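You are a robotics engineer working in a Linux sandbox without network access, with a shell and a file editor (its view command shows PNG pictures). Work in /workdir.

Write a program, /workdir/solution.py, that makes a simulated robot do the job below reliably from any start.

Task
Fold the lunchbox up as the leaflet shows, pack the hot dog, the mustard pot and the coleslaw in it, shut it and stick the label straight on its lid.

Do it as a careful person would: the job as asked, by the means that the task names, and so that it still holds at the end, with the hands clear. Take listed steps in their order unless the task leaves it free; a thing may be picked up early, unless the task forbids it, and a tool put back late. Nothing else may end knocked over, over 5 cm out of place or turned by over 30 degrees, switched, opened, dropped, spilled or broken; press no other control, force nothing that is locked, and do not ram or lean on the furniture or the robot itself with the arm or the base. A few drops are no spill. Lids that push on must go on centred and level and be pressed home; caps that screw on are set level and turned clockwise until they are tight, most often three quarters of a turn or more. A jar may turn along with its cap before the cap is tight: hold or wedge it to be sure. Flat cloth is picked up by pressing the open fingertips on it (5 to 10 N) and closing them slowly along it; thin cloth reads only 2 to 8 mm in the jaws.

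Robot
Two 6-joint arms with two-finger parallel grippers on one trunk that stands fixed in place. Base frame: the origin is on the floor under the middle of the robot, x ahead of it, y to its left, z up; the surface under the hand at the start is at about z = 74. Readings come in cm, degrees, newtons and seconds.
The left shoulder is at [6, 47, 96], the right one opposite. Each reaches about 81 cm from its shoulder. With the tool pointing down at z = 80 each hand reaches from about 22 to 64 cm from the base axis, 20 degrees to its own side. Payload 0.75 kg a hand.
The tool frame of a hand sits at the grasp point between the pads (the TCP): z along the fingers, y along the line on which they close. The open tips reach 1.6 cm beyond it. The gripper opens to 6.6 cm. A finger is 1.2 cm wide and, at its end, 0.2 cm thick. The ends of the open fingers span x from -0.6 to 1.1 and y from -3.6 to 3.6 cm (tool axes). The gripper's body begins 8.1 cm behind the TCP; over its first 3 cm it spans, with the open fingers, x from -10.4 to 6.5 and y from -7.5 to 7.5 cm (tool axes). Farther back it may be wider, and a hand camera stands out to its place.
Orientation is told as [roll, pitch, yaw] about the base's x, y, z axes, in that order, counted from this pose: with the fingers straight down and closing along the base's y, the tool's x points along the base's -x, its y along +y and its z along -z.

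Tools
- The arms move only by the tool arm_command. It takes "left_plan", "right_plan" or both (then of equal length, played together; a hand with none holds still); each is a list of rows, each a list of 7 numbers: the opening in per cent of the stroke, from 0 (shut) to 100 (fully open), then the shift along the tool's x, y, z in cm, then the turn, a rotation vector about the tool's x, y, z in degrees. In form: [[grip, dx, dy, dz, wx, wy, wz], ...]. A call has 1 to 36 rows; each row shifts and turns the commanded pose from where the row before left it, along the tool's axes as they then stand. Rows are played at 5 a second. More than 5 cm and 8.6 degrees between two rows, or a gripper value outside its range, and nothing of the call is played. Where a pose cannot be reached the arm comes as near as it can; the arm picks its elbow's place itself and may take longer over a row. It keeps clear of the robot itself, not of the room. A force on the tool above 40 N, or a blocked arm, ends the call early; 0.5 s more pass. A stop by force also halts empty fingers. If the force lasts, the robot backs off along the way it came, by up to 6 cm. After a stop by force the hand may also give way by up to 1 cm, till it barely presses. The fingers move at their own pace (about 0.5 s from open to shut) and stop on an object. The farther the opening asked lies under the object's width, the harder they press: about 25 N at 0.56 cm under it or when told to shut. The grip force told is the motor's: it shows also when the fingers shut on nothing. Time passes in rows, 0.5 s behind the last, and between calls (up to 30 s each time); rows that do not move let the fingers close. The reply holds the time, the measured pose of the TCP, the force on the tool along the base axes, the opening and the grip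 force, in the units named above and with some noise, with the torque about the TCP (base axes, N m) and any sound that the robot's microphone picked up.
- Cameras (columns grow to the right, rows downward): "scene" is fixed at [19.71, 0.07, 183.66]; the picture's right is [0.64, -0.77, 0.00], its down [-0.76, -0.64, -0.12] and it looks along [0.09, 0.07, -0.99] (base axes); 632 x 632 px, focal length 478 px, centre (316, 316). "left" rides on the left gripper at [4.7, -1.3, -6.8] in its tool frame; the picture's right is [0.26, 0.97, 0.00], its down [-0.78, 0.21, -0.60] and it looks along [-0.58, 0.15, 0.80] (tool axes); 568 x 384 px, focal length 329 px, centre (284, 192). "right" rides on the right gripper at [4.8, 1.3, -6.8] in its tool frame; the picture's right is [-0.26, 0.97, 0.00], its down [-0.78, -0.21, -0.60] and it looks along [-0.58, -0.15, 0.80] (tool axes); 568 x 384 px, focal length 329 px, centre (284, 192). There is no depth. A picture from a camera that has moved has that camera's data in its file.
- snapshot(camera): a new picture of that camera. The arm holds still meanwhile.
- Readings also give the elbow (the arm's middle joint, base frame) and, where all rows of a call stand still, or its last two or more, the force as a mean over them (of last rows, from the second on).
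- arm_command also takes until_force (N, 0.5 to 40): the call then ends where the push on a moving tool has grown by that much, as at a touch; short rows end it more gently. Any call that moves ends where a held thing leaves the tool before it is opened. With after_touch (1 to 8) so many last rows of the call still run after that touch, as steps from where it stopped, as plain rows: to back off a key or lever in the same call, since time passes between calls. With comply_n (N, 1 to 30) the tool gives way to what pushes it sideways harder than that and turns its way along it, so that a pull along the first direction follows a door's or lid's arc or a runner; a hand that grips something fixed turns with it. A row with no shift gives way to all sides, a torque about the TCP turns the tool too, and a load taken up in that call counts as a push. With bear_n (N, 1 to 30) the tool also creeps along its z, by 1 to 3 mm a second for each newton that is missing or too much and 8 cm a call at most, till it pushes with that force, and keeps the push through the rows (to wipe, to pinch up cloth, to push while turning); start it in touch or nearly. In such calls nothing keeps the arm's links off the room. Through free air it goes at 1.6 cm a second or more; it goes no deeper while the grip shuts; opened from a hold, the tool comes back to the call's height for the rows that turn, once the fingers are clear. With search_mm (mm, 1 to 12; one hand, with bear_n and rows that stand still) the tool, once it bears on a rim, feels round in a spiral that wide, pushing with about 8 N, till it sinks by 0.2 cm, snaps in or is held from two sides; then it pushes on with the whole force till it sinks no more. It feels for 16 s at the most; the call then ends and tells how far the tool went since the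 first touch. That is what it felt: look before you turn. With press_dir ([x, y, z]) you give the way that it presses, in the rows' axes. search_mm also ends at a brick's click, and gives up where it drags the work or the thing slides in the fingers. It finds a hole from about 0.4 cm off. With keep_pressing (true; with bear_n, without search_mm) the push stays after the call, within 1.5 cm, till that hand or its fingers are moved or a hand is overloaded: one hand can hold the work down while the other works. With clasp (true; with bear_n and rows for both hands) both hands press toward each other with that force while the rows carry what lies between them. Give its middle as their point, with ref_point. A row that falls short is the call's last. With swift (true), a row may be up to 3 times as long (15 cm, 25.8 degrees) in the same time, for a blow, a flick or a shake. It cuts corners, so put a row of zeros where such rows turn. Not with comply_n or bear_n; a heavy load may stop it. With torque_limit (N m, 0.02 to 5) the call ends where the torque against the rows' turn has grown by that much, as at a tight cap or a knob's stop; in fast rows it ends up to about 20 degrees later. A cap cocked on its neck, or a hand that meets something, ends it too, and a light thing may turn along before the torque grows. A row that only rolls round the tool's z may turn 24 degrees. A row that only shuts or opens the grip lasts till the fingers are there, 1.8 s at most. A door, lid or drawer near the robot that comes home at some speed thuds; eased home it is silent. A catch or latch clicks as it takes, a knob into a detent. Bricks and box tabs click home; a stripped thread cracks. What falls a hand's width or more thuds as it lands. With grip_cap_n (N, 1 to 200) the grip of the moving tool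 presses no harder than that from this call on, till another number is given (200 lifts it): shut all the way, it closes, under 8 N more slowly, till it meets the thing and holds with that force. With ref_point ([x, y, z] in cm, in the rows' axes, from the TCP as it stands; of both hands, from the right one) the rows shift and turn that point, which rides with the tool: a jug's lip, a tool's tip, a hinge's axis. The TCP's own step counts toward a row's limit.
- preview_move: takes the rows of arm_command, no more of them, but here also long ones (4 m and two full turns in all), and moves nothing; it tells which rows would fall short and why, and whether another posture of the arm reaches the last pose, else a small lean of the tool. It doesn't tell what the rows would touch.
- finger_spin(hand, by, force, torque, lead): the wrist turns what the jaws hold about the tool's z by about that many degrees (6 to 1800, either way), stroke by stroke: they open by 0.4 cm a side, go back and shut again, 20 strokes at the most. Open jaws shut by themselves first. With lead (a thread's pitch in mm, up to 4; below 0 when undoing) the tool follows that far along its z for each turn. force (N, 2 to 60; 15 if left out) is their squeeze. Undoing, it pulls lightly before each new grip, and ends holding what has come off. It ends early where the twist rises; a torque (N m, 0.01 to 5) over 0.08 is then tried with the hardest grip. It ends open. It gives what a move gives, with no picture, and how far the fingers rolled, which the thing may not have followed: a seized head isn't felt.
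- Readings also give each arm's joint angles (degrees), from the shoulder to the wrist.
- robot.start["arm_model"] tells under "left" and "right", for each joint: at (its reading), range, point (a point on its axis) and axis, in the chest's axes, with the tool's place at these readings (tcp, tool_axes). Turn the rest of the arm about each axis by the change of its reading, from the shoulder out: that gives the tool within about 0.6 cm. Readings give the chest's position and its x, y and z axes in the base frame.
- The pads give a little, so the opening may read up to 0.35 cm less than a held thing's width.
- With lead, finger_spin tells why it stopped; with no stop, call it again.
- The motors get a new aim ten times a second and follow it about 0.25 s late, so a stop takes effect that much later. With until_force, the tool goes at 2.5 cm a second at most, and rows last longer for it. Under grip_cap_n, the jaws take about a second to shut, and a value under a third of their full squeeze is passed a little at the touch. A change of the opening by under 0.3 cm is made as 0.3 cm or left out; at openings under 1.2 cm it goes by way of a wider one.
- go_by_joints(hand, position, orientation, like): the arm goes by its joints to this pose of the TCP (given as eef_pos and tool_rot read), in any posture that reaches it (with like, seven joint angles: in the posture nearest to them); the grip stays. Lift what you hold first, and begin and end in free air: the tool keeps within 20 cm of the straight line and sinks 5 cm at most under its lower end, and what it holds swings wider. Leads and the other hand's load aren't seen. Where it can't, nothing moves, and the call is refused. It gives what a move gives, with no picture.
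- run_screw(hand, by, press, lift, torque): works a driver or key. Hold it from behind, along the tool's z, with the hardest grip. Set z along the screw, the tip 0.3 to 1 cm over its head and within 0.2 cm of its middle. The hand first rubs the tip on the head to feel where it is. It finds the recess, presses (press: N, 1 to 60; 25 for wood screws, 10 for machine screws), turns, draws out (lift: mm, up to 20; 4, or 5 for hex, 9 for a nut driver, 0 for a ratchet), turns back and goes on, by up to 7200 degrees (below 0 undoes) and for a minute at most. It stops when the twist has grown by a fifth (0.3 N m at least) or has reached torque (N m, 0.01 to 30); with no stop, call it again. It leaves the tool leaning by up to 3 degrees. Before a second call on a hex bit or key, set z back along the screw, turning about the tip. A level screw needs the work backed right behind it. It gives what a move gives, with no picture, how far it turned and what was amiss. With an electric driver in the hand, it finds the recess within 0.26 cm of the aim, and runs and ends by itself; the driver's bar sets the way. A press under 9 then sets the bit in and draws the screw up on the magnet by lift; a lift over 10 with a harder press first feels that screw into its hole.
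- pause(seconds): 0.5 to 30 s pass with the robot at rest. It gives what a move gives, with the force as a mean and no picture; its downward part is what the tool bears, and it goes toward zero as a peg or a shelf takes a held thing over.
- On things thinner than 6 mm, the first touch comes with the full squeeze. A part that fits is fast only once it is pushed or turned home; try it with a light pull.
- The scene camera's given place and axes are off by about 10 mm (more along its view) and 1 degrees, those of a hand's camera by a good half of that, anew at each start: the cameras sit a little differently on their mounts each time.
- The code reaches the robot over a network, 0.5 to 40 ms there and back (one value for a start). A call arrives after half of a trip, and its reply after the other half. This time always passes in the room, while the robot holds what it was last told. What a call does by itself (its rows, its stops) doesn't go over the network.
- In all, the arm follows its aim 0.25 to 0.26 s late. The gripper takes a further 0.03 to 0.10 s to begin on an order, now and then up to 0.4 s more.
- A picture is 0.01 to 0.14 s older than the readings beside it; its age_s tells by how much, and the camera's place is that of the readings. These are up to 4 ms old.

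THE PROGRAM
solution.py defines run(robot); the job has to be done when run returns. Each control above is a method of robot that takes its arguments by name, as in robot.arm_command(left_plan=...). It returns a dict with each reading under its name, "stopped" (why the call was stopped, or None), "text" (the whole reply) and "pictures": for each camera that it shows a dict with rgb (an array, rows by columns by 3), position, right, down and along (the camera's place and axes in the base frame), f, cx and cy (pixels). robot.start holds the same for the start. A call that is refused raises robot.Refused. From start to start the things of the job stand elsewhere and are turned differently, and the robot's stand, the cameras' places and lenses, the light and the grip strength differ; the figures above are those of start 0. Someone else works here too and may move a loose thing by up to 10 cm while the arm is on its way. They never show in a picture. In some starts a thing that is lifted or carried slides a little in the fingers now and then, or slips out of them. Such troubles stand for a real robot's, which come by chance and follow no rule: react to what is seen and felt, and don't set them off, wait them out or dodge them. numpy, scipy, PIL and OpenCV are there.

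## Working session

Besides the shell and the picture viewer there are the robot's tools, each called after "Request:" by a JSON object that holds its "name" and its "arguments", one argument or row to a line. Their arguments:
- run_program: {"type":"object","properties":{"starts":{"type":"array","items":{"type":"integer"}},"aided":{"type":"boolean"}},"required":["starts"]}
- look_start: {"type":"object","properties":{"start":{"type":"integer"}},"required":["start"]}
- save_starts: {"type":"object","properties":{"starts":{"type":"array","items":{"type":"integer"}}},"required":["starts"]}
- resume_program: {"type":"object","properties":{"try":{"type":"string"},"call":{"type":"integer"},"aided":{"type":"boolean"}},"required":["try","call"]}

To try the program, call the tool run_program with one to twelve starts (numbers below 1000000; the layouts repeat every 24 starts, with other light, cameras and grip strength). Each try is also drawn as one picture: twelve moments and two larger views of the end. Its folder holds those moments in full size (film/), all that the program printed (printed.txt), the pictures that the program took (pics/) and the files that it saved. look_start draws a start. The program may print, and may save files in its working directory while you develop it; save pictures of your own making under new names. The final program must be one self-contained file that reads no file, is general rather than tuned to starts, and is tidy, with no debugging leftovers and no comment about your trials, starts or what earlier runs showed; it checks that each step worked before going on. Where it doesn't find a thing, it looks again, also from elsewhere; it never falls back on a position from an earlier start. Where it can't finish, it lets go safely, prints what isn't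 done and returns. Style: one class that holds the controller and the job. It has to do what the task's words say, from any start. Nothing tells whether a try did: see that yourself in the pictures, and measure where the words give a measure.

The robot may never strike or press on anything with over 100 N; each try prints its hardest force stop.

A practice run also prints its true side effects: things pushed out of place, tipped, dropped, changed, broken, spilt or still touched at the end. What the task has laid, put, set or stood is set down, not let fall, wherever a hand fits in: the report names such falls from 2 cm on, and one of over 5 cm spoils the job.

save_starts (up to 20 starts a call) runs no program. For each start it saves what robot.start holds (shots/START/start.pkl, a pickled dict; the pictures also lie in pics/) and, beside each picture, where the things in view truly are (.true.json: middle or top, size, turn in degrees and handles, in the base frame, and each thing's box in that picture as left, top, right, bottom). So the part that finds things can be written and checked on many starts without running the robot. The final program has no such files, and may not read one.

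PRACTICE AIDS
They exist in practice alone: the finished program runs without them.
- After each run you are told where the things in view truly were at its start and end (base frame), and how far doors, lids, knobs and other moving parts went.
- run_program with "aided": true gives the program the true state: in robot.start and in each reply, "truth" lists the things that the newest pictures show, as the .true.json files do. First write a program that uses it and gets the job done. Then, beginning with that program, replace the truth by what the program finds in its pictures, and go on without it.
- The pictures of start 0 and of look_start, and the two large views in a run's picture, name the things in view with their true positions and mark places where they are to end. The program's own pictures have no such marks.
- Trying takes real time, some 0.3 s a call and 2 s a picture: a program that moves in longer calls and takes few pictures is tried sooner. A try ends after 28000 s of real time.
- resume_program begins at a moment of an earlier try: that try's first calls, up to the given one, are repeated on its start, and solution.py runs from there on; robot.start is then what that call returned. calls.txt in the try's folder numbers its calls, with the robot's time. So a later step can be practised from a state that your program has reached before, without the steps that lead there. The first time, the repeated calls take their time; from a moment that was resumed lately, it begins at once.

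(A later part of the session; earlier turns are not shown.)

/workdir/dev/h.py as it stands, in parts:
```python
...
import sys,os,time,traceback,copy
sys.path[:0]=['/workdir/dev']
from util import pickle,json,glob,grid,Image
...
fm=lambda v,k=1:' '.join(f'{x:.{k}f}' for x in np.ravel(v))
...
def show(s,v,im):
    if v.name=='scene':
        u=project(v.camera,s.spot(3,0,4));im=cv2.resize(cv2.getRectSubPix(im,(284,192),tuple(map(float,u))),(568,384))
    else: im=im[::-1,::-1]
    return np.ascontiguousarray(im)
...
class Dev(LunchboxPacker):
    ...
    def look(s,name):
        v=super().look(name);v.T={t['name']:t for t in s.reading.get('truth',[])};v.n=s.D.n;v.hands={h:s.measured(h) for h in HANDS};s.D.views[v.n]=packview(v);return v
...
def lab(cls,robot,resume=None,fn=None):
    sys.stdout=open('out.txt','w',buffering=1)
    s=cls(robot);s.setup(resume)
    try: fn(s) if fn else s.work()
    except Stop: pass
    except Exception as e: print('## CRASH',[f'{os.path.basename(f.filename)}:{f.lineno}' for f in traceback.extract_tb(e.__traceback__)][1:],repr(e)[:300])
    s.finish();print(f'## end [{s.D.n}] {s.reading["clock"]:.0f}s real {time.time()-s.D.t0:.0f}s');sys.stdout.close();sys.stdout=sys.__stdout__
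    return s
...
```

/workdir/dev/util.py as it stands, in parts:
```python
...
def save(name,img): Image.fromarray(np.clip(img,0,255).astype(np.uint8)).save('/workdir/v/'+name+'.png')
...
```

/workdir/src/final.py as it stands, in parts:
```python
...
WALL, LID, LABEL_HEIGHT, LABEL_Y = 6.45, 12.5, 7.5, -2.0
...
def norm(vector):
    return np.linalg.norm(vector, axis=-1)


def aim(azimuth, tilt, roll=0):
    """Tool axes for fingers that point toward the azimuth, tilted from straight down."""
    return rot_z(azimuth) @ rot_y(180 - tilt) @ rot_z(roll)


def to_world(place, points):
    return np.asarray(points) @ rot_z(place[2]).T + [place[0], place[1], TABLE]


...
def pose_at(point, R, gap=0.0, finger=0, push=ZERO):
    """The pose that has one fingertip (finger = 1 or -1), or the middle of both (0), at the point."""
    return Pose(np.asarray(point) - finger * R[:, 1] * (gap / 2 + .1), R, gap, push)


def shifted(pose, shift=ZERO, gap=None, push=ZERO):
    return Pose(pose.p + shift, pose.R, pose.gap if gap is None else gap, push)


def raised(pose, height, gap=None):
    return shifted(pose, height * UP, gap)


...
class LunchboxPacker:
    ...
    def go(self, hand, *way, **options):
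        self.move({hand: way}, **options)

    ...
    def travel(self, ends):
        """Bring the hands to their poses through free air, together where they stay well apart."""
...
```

```bash
cd /workdir; cat > solution.py <<'EOF'
import sys; sys.path.insert(0,'/workdir/dev')
from h import *
class X(Dev):
    def see2(s,tag):
        v=s.look('right');im=show(s,v,v.rgb);cv2.putText(im,tag,(4,24),0,.9,(0,200,0),2);s.D.shots=getattr(s.D,'shots',[])+[im]
        T=v.T;print('%',tag,[(T[k]['centre'],T[k]['yaw']) for k in('label feeder',) if k in T])
def fn(s):
    L=s.label
    def at(x,z,t): return pose_at(to_world(L,[x,-5.2,LABEL_HEIGHT+z]),aim(0,t))
    s.travel({'right':at(-4.4,3,-12)})
    s.go('right',at(-4.4,-1.2,-12),speed=3);s.see2('down')
    for a in((-4.4,-1.8,-10),(-4,-1.7,-6),(-3.6,-1.55,-2),(-3.2,-1.4,2),(-2.8,-1.25,6),(-2.4,-1.1,10),(-2,-1,14),(-1.5,-.85,16)):
        s.go('right',at(*a),speed=2);s.see2(fm(a))
        if norm(s.reading['right_force'])>31: break
    s.go('right',shifted(s.goal['right'],np.array([-.7,0,0])),raised(s.goal['right'],5))
def run(robot): lab(X,robot,('137_start18',35),fn)
EOF
```

```text
(no output)
```

Request:
{"name": "resume_program", "arguments": {
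  "try": "137_start18",
  "call": 35,
  "aided": true
}}

```text
start 18: the program ran to its end; ended at 56 s after 4 calls; force stops 1, the hardest at 40 N; side effects: lunch label feed is still touched; picture: runs/140_start18/film.png
truly, at the start (base frame, cm): lunchbox middle [25.6, 13.9, 74.2], turned -92.0 degrees; hot dog middle [29.4, 45.1, 76.0], turned 75.0 degrees; mustard pot middle [55.1, 32.0, 75.3], turned -17.0 degrees; coleslaw middle [44.1, 40.2, 75.7], turned 40.0 degrees; label middle [24.2, -28.7, 81.5], turned -91.0 degrees; lunchbox right outer wall middle [25.1, 0.4, 74.2], turned to 0.0 degrees (shut 90.0, open 0.0); lunchbox right back ear middle [34.5, 0.7, 74.1], turned to 0.0 degrees (shut 90.0, open 0.0); lunchbox right wall top middle [24.9, -3.0, 74.2], turned to 0.0 degrees (shut 90.0, open 0.0); lunchbox right inner wall middle [24.8, -6.5, 74.2], turned to 0.0 degrees (shut 90.0, open 0.0); lunchbox back wall middle [35.2, 13.5, 74.1], turned to 0.0 degrees (shut 90.0, open 0.0); lunchbox right lid wing middle [44.2, 1.6, 74.1], turned to 0.0 degrees (shut 90.0, open 0.0); lunchbox front wall middle [16.1, 14.3, 74.2], turned to -0.0 degrees (shut 90.0, open 0.0); lunchbox lid middle [44.6, 13.1, 74.1], turned to -0.0 degrees (shut 90.0, open 0.0); lunchbox left inner wall middle [26.5, 34.3, 74.1], turned to -0.0 degrees (shut 90.0, open 0.0); lunchbox left wall top middle [26.4, 30.9, 74.2], turned to -0.0 degrees (shut 90.0, open 0.0); label feeder middle [26.8, -28.7, 77.7], turned -91.0 degrees
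truly, at the end (base frame, cm): lunchbox middle [25.6, 13.9, 74.2], turned -92.0 degrees; hot dog middle [29.4, 45.1, 76.0], turned 75.0 degrees; lunchbox inside top [26.0, 13.9, 74.3], turned -92.0 degrees; mustard pot middle [55.1, 32.0, 75.3], turned -17.0 degrees; coleslaw middle [44.1, 40.2, 75.7], turned 40.0 degrees; label middle [24.2, -28.7, 81.5], turned -91.0 degrees; label feeder middle [26.8, -28.7, 77.7], turned -91.0 degrees; thumb nut middle [25.0, -49.5, 74.8], turned -180.0 degrees; lunchbox left inner wall middle [26.5, 34.3, 74.1], turned to -0.0 degrees (shut 90.0, open 0.0); lunchbox left wall top middle [26.4, 30.9, 74.2], turned to -0.0 degrees (shut 90.0, open 0.0); lunchbox right inner wall middle [24.8, -6.5, 74.2], turned to 0.0 degrees (shut 90.0, open 0.0); lunchbox left outer wall middle [26.2, 27.4, 74.2], turned to 0.0 degrees (shut 90.0, open 0.0); lunchbox left back ear middle [35.6, 26.4, 74.1], turned to 0.0 degrees (shut 90.0, open 0.0); lunchbox right wall top middle [24.9, -3.0, 74.2], turned to 0.0 degrees (shut 90.0, open 0.0); lunchbox left front ear middle [16.8, 27.2, 74.2], turned to -0.0 degrees (shut 90.0, open 0.0); lunchbox left lid wing middle [45.2, 24.7, 74.1], turned to 0.0 degrees (shut 90.0, open 0.0)
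truly, parts that move: lunchbox right outer wall turns from 90 (shut) to 0 (open) degrees: 0 at the start, 0 to 0 on the way, 0 at the end; lunchbox right back ear turns from 90 (shut) to 0 (open) degrees: 0 at the start, 0 to 0 on the way, 0 at the end; lunchbox right wall top turns from 90 (shut) to 0 (open) degrees: 0 at the start, 0 to 0 on the way, 0 at the end; lunchbox right inner wall turns from 90 (shut) to 0 (open) degrees: 0 at the start, 0 to 0 on the way, 0 at the end; lunchbox back wall turns from 90 (shut) to 0 (open) degrees: 0 at the start, 0 to 0 on the way, 0 at the end; lunchbox right lid wing turns from 90 (shut) to 0 (open) degrees: 0 at the start, 0 to 0 on the way, 0 at the end; lunchbox front wall turns from 90 (shut) to 0 (open) degrees: -0 at the start, -0 to -0 on the way, -0 at the end; lunchbox lid turns from 90 (shut) to 0 (open) degrees: -0 at the start, -0 to -0 on the way, -0 at the end
```

```bash
cd /workdir; cat runs/140_start18/out.txt | cut -c1-200
```

```text
  [36] 52.8 travel:601 R(-3.5 -47.9 10.6) e(1 -1 1) F(5 6 -4) g0.00
  [37] 55.0  R(-3.6 -48.0 6.5) e(-0 -2 2) F(-2 -2 18) g0.00
% down [([26.8, -28.7, 77.7], -91.0)]
  [39] 56.1  R(-3.8 -47.9 6.2) e(-2 -1 5) F(-0 2 1) g0.03
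   !! stopped in row 2 (right hand): the force on the tool passed its limit at 40 N (the readings are from after the stop); the commanded pose is now the measured one
## CRASH ['solution.py:13', 'final.py:493', 'h.py:101', 'final.py:490', 'final.py:473'] RuntimeError('stopped in row 2 (right hand): the force on the tool passed its limit at 40 N (the readings are fr
## end [39] 56s real 4s
```

```bash
cd /workdir/dev; ls ../runs/140_start18/pics; python3 - <<'EOF'
from util import *
import numpy as np,cv2
a=np.array(Image.open(sorted(glob.glob('/workdir/runs/140_start18/pics/*_right.png'))[0]).convert('RGB'))[::-1,::-1]
b=np.array(Image.open(sorted(glob.glob('/workdir/runs/138_start18/pics/*_right.png'))[2]).convert('RGB'))[::-1,::-1]
save('a',(255*(np.hstack([a,b])/255)**.6).astype(np.uint8))
EOF
```

```text
048_right.json
048_right.png
```

View /workdir/v/a.png

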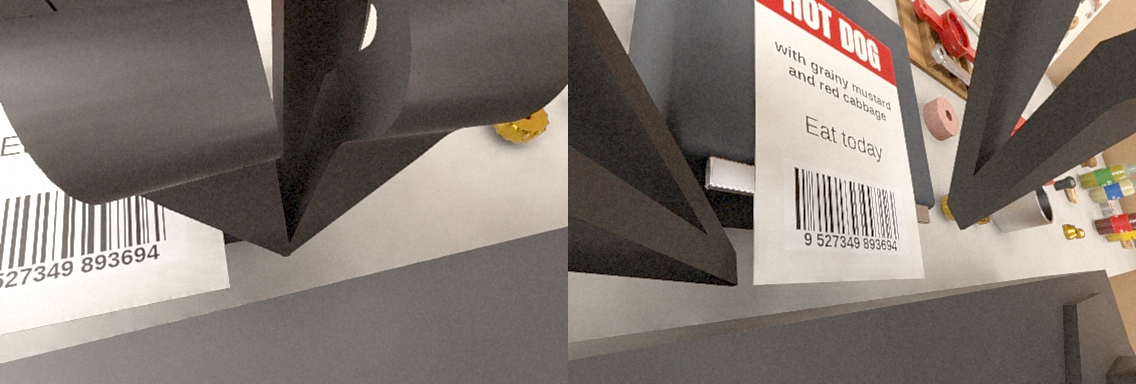

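```bash
cd /workdir; ls; ls dev src; cat solution.py | head -60; wc -l src/*.py
```

```text
dev
pics
runs
shots
solution.py
src
start0
v
dev:
L.sh
__pycache__
base0.py
build.sh
cal.pkl
cal.py
calcache.pkl
core.py
data5.pkl
dry.py
dry.sh
dry2.py
dry3.py
eb.py
ed.py
ev.py
ew.py
ew0.py
f1.py
flat.py
fp.py
fv.py
geo.py
good122.py
good133.py
h.py
job.py
kin.py
lab.py
lo.py
mk.sh
ms.py
old
pv.py
rv.py
st.py
sum.sh
sweep.py
t1.py
t2.py
t3.py
t4.py
t5.py
t6.py
t7.py
tl.py
tv.py
util.py
vis.py

src:
__pycache__
final.py
p0.py
p1.py
p2.py
p3.py
p4.py
p5.py
import sys; sys.path.insert(0,'/workdir/dev')
from h import *
class X(Dev):
    def see2(s,tag):
        v=s.look('right');im=show(s,v,v.rgb);cv2.putText(im,tag,(4,24),0,.9,(0,200,0),2);s.D.shots=getattr(s.D,'shots',[])+[im]
        T=v.T;print('%',tag,[(T[k]['centre'],T[k]['yaw']) for k in('label feeder',) if k in T])
def fn(s):
    L=s.label
    def at(x,z,t): return pose_at(to_world(L,[x,-5.2,LABEL_HEIGHT+z]),aim(0,t))
    s.travel({'right':at(-4.4,3,-12)})
    s.go('right',at(-4.4,-1.2,-12),speed=3);s.see2('down')
    for a in((-4.4,-1.8,-10),(-4,-1.7,-6),(-3.6,-1.55,-2),(-3.2,-1.4,2),(-2.8,-1.25,6),(-2.4,-1.1,10),(-2,-1,14),(-1.5,-.85,16)):
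        s.go('right',at(*a),speed=2);s.see2(fm(a))
        if norm(s.reading['right_force'])>31: break
    s.go('right',shifted(s.goal['right'],np.array([-.7,0,0])),raised(s.goal['right'],5))
def run(robot): lab(X,robot,('137_start18',35),fn)
  1919 src/final.py
   349 src/p0.py
   260 src/p1.py
   310 src/p2.py
   135 src/p3.py
   521 src/p4.py
   344 src/p5.py
  3838 total
```

```bash
cd /workdir; cat src/p5.py
```

```text
    # ---- Packing

    def packed(self, name):
        return (abs(to_local(self.box, to_world(self.food[name], ZERO))) < [6, 9, 1]).all()

    def way_in(self, name, aside=0.0):
        """Open poses from beside the lid down to the place of a piece of food in the box."""
        x, y, azimuth, tilt = PACKING[name]
        R = self.facing(azimuth, tilt)
        release = pose_at(self.spot(x, y + aside, 1.3) + R[:, 2] * [1, 1, 0], R, min(STROKE, FOOD[name][1] + .8))
        return [shifted(release, self.toward(*shift)) for shift in ((-2.5, 5, 7.3), (0, 2, 7.3), (0, 0, 7), ZERO)]

    def look_inside(self, name):
        """Where a piece of food lies in the box."""
        self.survey('left')
        for azimuth, tilt, height in ((-30, 15, 18), (-60, 24, 24)):
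            self.travel({'left': self.lookout('left', self.spot(0, 0, 3), self.box[2] + azimuth, tilt, height)})
            place = self.find_food([self.look('left')], name, np.r_[self.box[:2], self.box[2] + 90], 9, 27, .3)
            if place is not None:
                self.food[name] = place
                if self.packed(name):
                    return to_local(self.box, to_world(place, ZERO))
        raise RuntimeError(f'the {name} is not in the box')

    def pack(self, name):
        def plan():
            grips = [(room - self.strain('left', pose), pose)
                     for pose, _, room in self.food_grips(name, PACKING[name][3:])]
            if not grips:
                raise RuntimeError(f'there is no room to take the {name}')
            return max(grips, key=lambda grip: grip[0])[1]

        if name == 'hot dog':
            self.hold_box('right', PACKING_PLACE)
            self.go('right', pressed(self.handle(), 10))
        else:
            self.release_box()
            self.survey()
        self.seek_food(name)
        if not self.packed(name):
            *way, release = self.way_in(name)
            lifted, beside = raised(self.pick(name, plan), 4.4), pose_at(self.spot(-3, 25, 5.4), release.R)
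            self.carry(name, lifted, *self.sweep('left', lifted, beside), speed=12)
            self.carry(name, raised(beside, 3.2), *way, speed=12)
            self.set_down(name, release)
            self.go('left', *way[::-1], speed=8, grip_cap_n=200)
        x, y, _ = self.look_inside(name)
        if name == 'hot dog' and x < 2:
            self.settle_hot_dog(y)
        del self.food[name]
        self.done.add(name)

    def settle_hot_dog(self, aside):
        """Centre the hot dog between the sides, then slide it to the back, where the hand has no room."""
        def at(x, z, lean=0):
            return pose_at(self.spot(x, 0, z), rot_z(self.box[2]) @ rot_y(-lean) @ aim(*PACKING['hot dog'][2:]))

        if abs(aside) > .4:
            down, (*way, release) = self.way_in('hot dog', np.clip(aside, -4, 4)), self.way_in('hot dog')
            self.travel({'left': down[0]})
            self.go('left', *down, speed=8)
            self.go('left', shifted(down[-1], gap=0), dwell=6, grip_cap_n=5)
            self.set_down('hot dog', release)
            self.go('left', *way[::-1], speed=8, grip_cap_n=200)
        self.travel({'left': at(-4, 9)})
        self.go('left', at(-4, 1.8), at(-2, 1.8, 3), at(.55, 1.8, 9), at(-.7, 1.8, 5), at(-2, 9), speed=5)

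    # ---- The lid

    def fold_wing(self, hand):
        """Turn a wing in with one finger and squeeze it against the lid to set its crease."""
        def at(angle):
            give = 2 * ramp(angle - rest, 0, 40) * max(cos(angle), -.15)
            x, y = WALL - give - 4.2 * sin(angle), 9.2 - .5 * ramp(angle, 60, 120) + 4.2 * cos(angle)
            pose = self.inward(hand, x + .25 * cos(angle), y + .25 * sin(angle), 12.3, 70,
                               np.interp(angle, [20, 90], [22, 0]), 0)
            return pose_at(pose.p, pose.R, 5.5 if angle < 100 else 6.9 - x, -np.sign(pose.R[:, 1] @ self.toward(1, 0)))

        self.hold_box(OTHER[hand], LID_PLACE)
        self.go(OTHER[hand], pressed(self.handle(), 18))
        outward, rest = self.toward(0, 8 * SIDE[hand]), self.angles[f'{hand} wing']
        self.travel({hand: shifted(at(rest - 30), outward)})
        self.expect(f'{hand} wing', 92, 30, 130)
        self.go(hand, at(rest - 30))
        self.go(hand, *map(at, np.linspace(rest - 30, 90, 8)), speed=5)
        self.go(hand, *map(at, (105, 120, 135, 150)), speed=2.5, dwell=2)
        self.call('pause', seconds=10)
        self.go(hand, at(135), at(110), at(88), shifted(at(88), outward), speed=8)
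        self.doubt('lid', 'flap')
        self.survey()

    @staticmethod
    def on_flap(lid, flap, radius, off=0.0):
        """x and z of a point at a radius from the tuck flap's crease and some way off its outer face."""
        return (WALL - LID * sin(lid) - radius * sin(lid + flap) + off * cos(lid + flap),
                WALL + LID * cos(lid) + radius * cos(lid + flap) + off * sin(lid + flap))

    def fold_flap(self):
        def at(lid, flap, gap=0.0, radius=1.4):
            x, z = self.on_flap(lid, flap, radius)
            return self.inward('left', x, 4, z, 22, roll=0, lean=-lid - flap, gap=gap)

        self.hold_box('right', LID_PLACE)
        lid, flap = self.angles['lid'], self.angles['flap']
        self.travel({'left': at(lid, flap, STROKE, 7.5)})
        self.go('left', at(lid, flap, STROKE))
        self.pinch('left', 'tuck flap')
        self.expect('lid', 5, -30, 45)
        self.expect('flap', 54, -20, 100)
        self.go('left', *(at(np.interp(share, [0, .4], [lid, -5]), flap + share * (110 - flap))
                          for share in np.linspace(0, 1, 12)[1:]), dwell=5)
        self.go('left', at(5, 80), at(15, 55))
        self.go('left', at(8, 56), at(8, 56, 4), at(8, 56, 4), at(8, 56, 4, 8), speed=8)
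        self.survey()

    def shut_lid(self):
        """Ride the flap's crease with a finger on either side, and steer the flap behind the front wall."""
        def astride(x, z, lean, gap, finger, force):
            pose = self.inward('left', x, -1.5, z, 13, roll=0, lean=lean)
            return pose_at(pose.p, pose.R, gap, finger * np.sign(pose.R[:, 1] @ self.toward(1, 0)), -force * UP)

        def by_flap(lid, flap, force=0, gap=6.2, off=.25):
            x, z = self.on_flap(lid, flap, 4, off)
            depth = .15 - (x - WALL) * cos(lid) - (z - WALL) * sin(lid)
            lean = np.degrees(np.arccos(np.clip(depth / gap, -1, 1))) - lid
            return astride(x, z, min(np.interp(lid, [0, 30], [-10, 0]), lean), gap, -1, force)

        def by_lid(lid, lean, radius):
            return astride(WALL - radius * sin(lid), WALL + .25 + radius * cos(lid), lean, STROKE, 1, 5)

        def on_wall(out, up):
            tilt = np.interp(self.box[1] - self.feeder_edge(), [24, 28], [45, 55])
            pose = self.inward('right', 2, 9.85 + out, WALL + .1 + up, tilt, 15, 100)
            return pose_at(pose.p, pose.R, 1, 1)

        if (abs(self.box - LID_PLACE) > [2, 3, 8]).any():
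            self.hold_box('right', LID_PLACE)
        self.release_box()
        self.survey()
        lid, flap = self.angles['lid'], self.angles['flap']
        self.travel({'left': by_flap(lid, flap - 4, off=2), 'right': on_wall(3, 2)})
        self.go('right', on_wall(1.6, .6), on_wall(0, .6), on_wall(0, 0), pressed(on_wall(0, 0), 14), speed=5)
        self.expect('lid', 90, -10, 95)
        self.expect('flap', 89, -20, 120)
        self.go('left', by_flap(lid, flap + 6), by_flap(max(lid, .6 * lid + 9), 92, 4), by_flap(max(lid, 25), 102, 4),
                speed=5)
        for angle, fold in ((36, 110), (48, 114), (60, 116), (68, 114)):
            self.trim('left')
            self.go('left', by_flap(angle, fold, 5, 4.9), speed=4)
        self.trim('left')
        self.go('left', by_lid(71, -22, 8.2), speed=3, dwell=2)
        self.go('left', by_lid(80, -8, 8.2), by_lid(90, 0, 9), speed=2)
        self.bias['left'] = np.zeros(6)
        self.go('left', *[by_lid(95, 0, 9)] * 5, raised(by_lid(90, 0, 9), 6))
        self.go('right', on_wall(0, 0), on_wall(.3, 1.5), on_wall(4, 4))
        self.survey()
        if self.angles['lid'] > 86:
            self.done.add('shut')

    # ---- The label

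    @staticmethod
    def label_grip(place, point, tilt, swing, gap):
        """The right hand with its lower fingertip at a point and its fingers closing along the label."""
        return pose_at(to_world(place, point), rot_z(place[2]) @ rot_y(-tilt) @ rot_x(swing) @ aim(0, 0, -90), gap, 1)

    def at_label(self, tilt, swing, bend, gap=STROKE, back=0.0):
        """The lower fingertip under the label's overhanging end when that is bent up by some angle."""
        x = 1.3 * sin(tilt) - 2.9 - 2.8 * cos(bend) - back
        z = max(2.8 * sin(bend) - 1.3 * cos(tilt), -.55 * STROKE * sin(tilt))
        return self.label_grip(self.label, [x, 0, LABEL_HEIGHT + z], tilt, swing, gap)

    def over_lid(self, aside, swing, angle, gap=0.0):
        """The hand when the label rises at an angle from its far end on the lid."""
        point = [5.9 - 9.65 * cos(angle), aside, 6.4 + 9.65 * sin(angle)]
        return self.label_grip(self.label_target(), point, 50, swing, gap)

    def label_target(self):
        return np.r_[self.spot(0, LABEL_Y)[:2], self.box[2]]

    def free_label(self):
        """Look closely at the label, and nudge its feeder until a finger fits between the label and the stand."""
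        def at_corner(x, z):
            return pose_at(to_world(place, [x, np.copysign(5.2, place[2]), LABEL_HEIGHT + z]), aim(0, -12))

        for _ in range(6):
            self.travel({'right': self.lookout('right', to_world(self.label, LABEL_HEIGHT * UP), self.label[2], 8, 21)})
            place = self.find_label([self.look('right')], self.label, 4, 24)
            if place is None:
                raise RuntimeError('the label is not where it was seen')
            self.label = place
            lack = 3.3 - block_distance(FURNITURE['stand'], to_world(place, [[-5.7, 0, LABEL_HEIGHT]]))
            if lack < 0:
                return
            end = min(2.6, 1.4 * lack + .6) - 4.2
            self.travel({'right': at_corner(-4.4, 3)})
            self.go('right', at_corner(-4.4, -1.5), at_corner(end, -1.5), at_corner(end - .6, 3), speed=3)
        raise RuntimeError('there is no room to take the label')

    def take_label(self):
        """Scoop the overhanging end up with one finger, pinch it and peel the label off its feeder."""
        def before(tilt, swing, margin):
            return self.at_label(tilt, swing, 0, back=margin + 1.3 * sin(tilt))

        def merit(option):
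            tilt, swing, margin = option
            poses = [shifted(before(*option), share * peel) for share in (0, .4, .8, 1.4)]
            poses += [self.showing(swing), *(self.over_lid(0, swing, angle) for angle in (52, 10))]
            room = min(self.room('right', pose, self.surroundings('label', 'feeder')) for pose in poses)
            if room < -50:
                return -np.inf
            joints = np.array([self.solve('right', pose) for pose in poses])
            ease = min(joints[:, 4].min(), 20) + .5 * min(joints[:, 2].min(), 40) - .05 * np.ptp(joints, axis=0).max()
            strain = max(self.strain('right', pose) for pose in poses)
            return 30 * min(room, 1.3) + 100 * min(room, .6) + 2 * ease - 20 * strain + tilt + 60 * margin

        self.seek_label()
        self.free_label()
        peel = rot_z(self.label[2]) @ [5.6, 0, 10.7]
        tilt, swing, margin = max(itertools.product(range(15, 41, 5), (0, -12, 12), (1, .8, .6)), key=merit)
        at = partial(self.at_label, tilt, swing)
        self.travel({'right': raised(before(tilt, swing, margin), 4)})
        self.go('right', before(tilt, swing, margin), speed=6)
        self.go('right', *map(at, np.linspace(0, 90 - tilt, 5)),
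                *(at(90 - tilt, gap) for gap in (5.4, 4.2, 3, 2, 1, 0, 0, 0)), speed=2)
        self.go('right', shifted(self.goal['right'], peel), speed=4)
        return swing

    def showing(self, swing):
        return self.label_grip(self.label_target(), [-3.95, 0, 16], 90, swing, 0)

    def show_label(self, swing):
        """Hold the label level under the other hand's camera, and see how it sits in the fingers."""
        target = self.label_target()
        self.go('right', *self.sweep('right', self.goal['right'], self.showing(swing)), speed=16)
        for azimuth, tilt in ((-90, 12), (-120, 20)):
            self.travel({'left': self.lookout('left', to_world(target, [2, 0, 16]), azimuth, tilt, 28)})
            place = self.find_label([self.look('left')], target, 4, 32, 14.7, droop=.3, least=.6)
            if place is not None:
                return to_local(place, self.measured('right').p)[1], max(-16, swing + target[2] - place[2])
        raise RuntimeError('the label is not in the fingers')

    def on_label(self, x, y=LABEL_Y, lean=-6):
        return self.inward('left', x, y, 6.3, lean=lean, gap=3.5)

    def label_on_lid(self):
        """Where on the lid the label lies."""
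        place = self.find_label(self.survey(), self.label_target(), 5, 24, WALL)
        if place is None:
            self.done.discard('label laid')
            raise RuntimeError('the label is not on the lid')
        return to_local(self.box, to_world(place, ZERO))

    def lay_label(self):
        """Land the label's far end on the lid and lay the rest down after it."""
        swing = self.take_label()
        self.survey('left')
        self.travel({'left': raised(self.parked('left'), 4)})
        laying = partial(self.over_lid, *self.show_label(swing))
        self.travel({'left': shifted(self.on_label(0, lean=0), self.toward(0, 24, 8))})
        self.go('right', raised(laying(52), 2))
        self.go('right', laying(52), speed=3, dwell=2)
        self.go('right', *map(laying, (45, 38, 31, 24, 17, 10)), speed=4)
        self.pin('left', self.on_label(3.8, lean=6), 6)
        self.go('right', *(laying(10, gap) for gap in (1, 2, 2, 2)))
        self.go('right', *(shifted(laying(10, 2), self.toward(x, 0, z)) for x, z in ((-1.5, -.4), (-3, 1.2))), speed=2)
        self.done.add('label laid')
        self.move({hand: [raised(self.goal[hand], 6)] for hand in HANDS})

    def press_label(self):
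        middle, y, _ = self.label_on_lid()
        dabs = [self.on_label(x, y) for x in np.clip(middle + np.linspace(5, -5, 11), -5.4, 5.6)]
        self.travel({'right': self.parked('right'), 'left': raised(dabs[0], 3)})
        self.go('left', *(pose for dab in dabs for pose in (
            raised(dab, .9), raised(dab, .5), dab, pressed(dab, 6), pressed(dab, 6), raised(dab, .7))))
        self.go('left', raised(self.goal['left'], 5))
        self.label_on_lid()
        self.done.add('labelled')

    # ---- The whole job

    def next_step(self):
        """The first thing that is not yet as it should be, and the step that sees to it."""
        angles, done = self.angles, self.done
        begun = any(angles[f'{hand} back ear'] > 45 for hand in HANDS)
        steps = [('find the blank', 'calibrated' in done, self.calibrate),
                 ('make room', 'laid out' in done, self.lay_out),
                 ('raise the back wall', begun or angles['back'] >= 68 and angles['front'] >= 12, self.fold_back),
                 ('raise the front wall', begun or angles['front'] >= 70, self.fold_front)]
        steps += [(f'fold the {hand} ears', min(angles[f'{hand} front ear'], angles[f'{hand} back ear']) >= 70,
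                   partial(self.fold_ears, hand)) for hand in ('right', 'left')]
        steps += [(f'lock the {hand} side', f'{hand} side' in done, partial(self.fold_side, hand)) for hand in HANDS]
        steps += [(f'pack the {name}', name in done, partial(self.pack, name)) for name in FOOD]
        if 'shut' not in done:
            steps += [(f'fold the {hand} wing', angles[f'{hand} wing'] >= 80, partial(self.fold_wing, hand))
                      for hand in ('right', 'left')]
            steps += [('fold the tuck flap', angles['flap'] >= 35, self.fold_flap), ('shut the lid', False, self.shut_lid)]
        steps += [('lay the label on the lid', 'label laid' in done, self.lay_label),
                  ('press the label on', 'labelled' in done, self.press_label)]
        return [(what, step) for what, finished, step in steps if not finished]

    def let_go(self):
        """Put down what is carried, open the fingers and draw both hands back."""
        self.bias = {hand: np.zeros(6) for hand in HANDS}
        if self.carried:
            hand, pose = self.carried
            self.carried = None
            self.go(hand, raised(self.goal[hand], max(0, pose.p[2] + 8 - self.goal[hand].p[2])), raised(pose, 8, 0),
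                    raised(pose, 0, 0), pose, dwell=3)
        for hand in sorted(HANDS, key=self.holds):
            if self.holds(hand):
                self.release_box()
            elif .1 < self.measured(hand).gap < 3:
                self.go(hand, raised(self.goal[hand], .4), raised(self.goal[hand], .4, 3), dwell=3, grip_cap_n=200)
            self.travel({hand: self.parked(hand)})
            self.anchor(hand, self.parked(hand))

    def take_stock(self):
        self.let_go()
        if 'calibrated' in self.done:
            self.unsure.update(self.loose_hinges())
            self.survey()

    def attempt(self, what, step):
        self.tries[what] += 1
        try:
            step()
        except (RuntimeError, ValueError) as trouble:
            print(f'While trying to {what}: {trouble}')
            return False
        return True

    def work(self):
        steps = self.next_step()
        while steps and self.tries[steps[0][0]] < 5:
            if not (self.attempt(*steps[0]) or any(self.attempt('take stock', self.take_stock) for _ in range(3))):
                break
            steps = self.next_step()
        any(self.attempt('let go', self.let_go) for _ in range(3))
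        print('Not done: ' + ', '.join(what for what, _ in steps) if steps else 'The lunchbox is packed and labelled.')


def run(robot):
    LunchboxPacker(robot).work()
```

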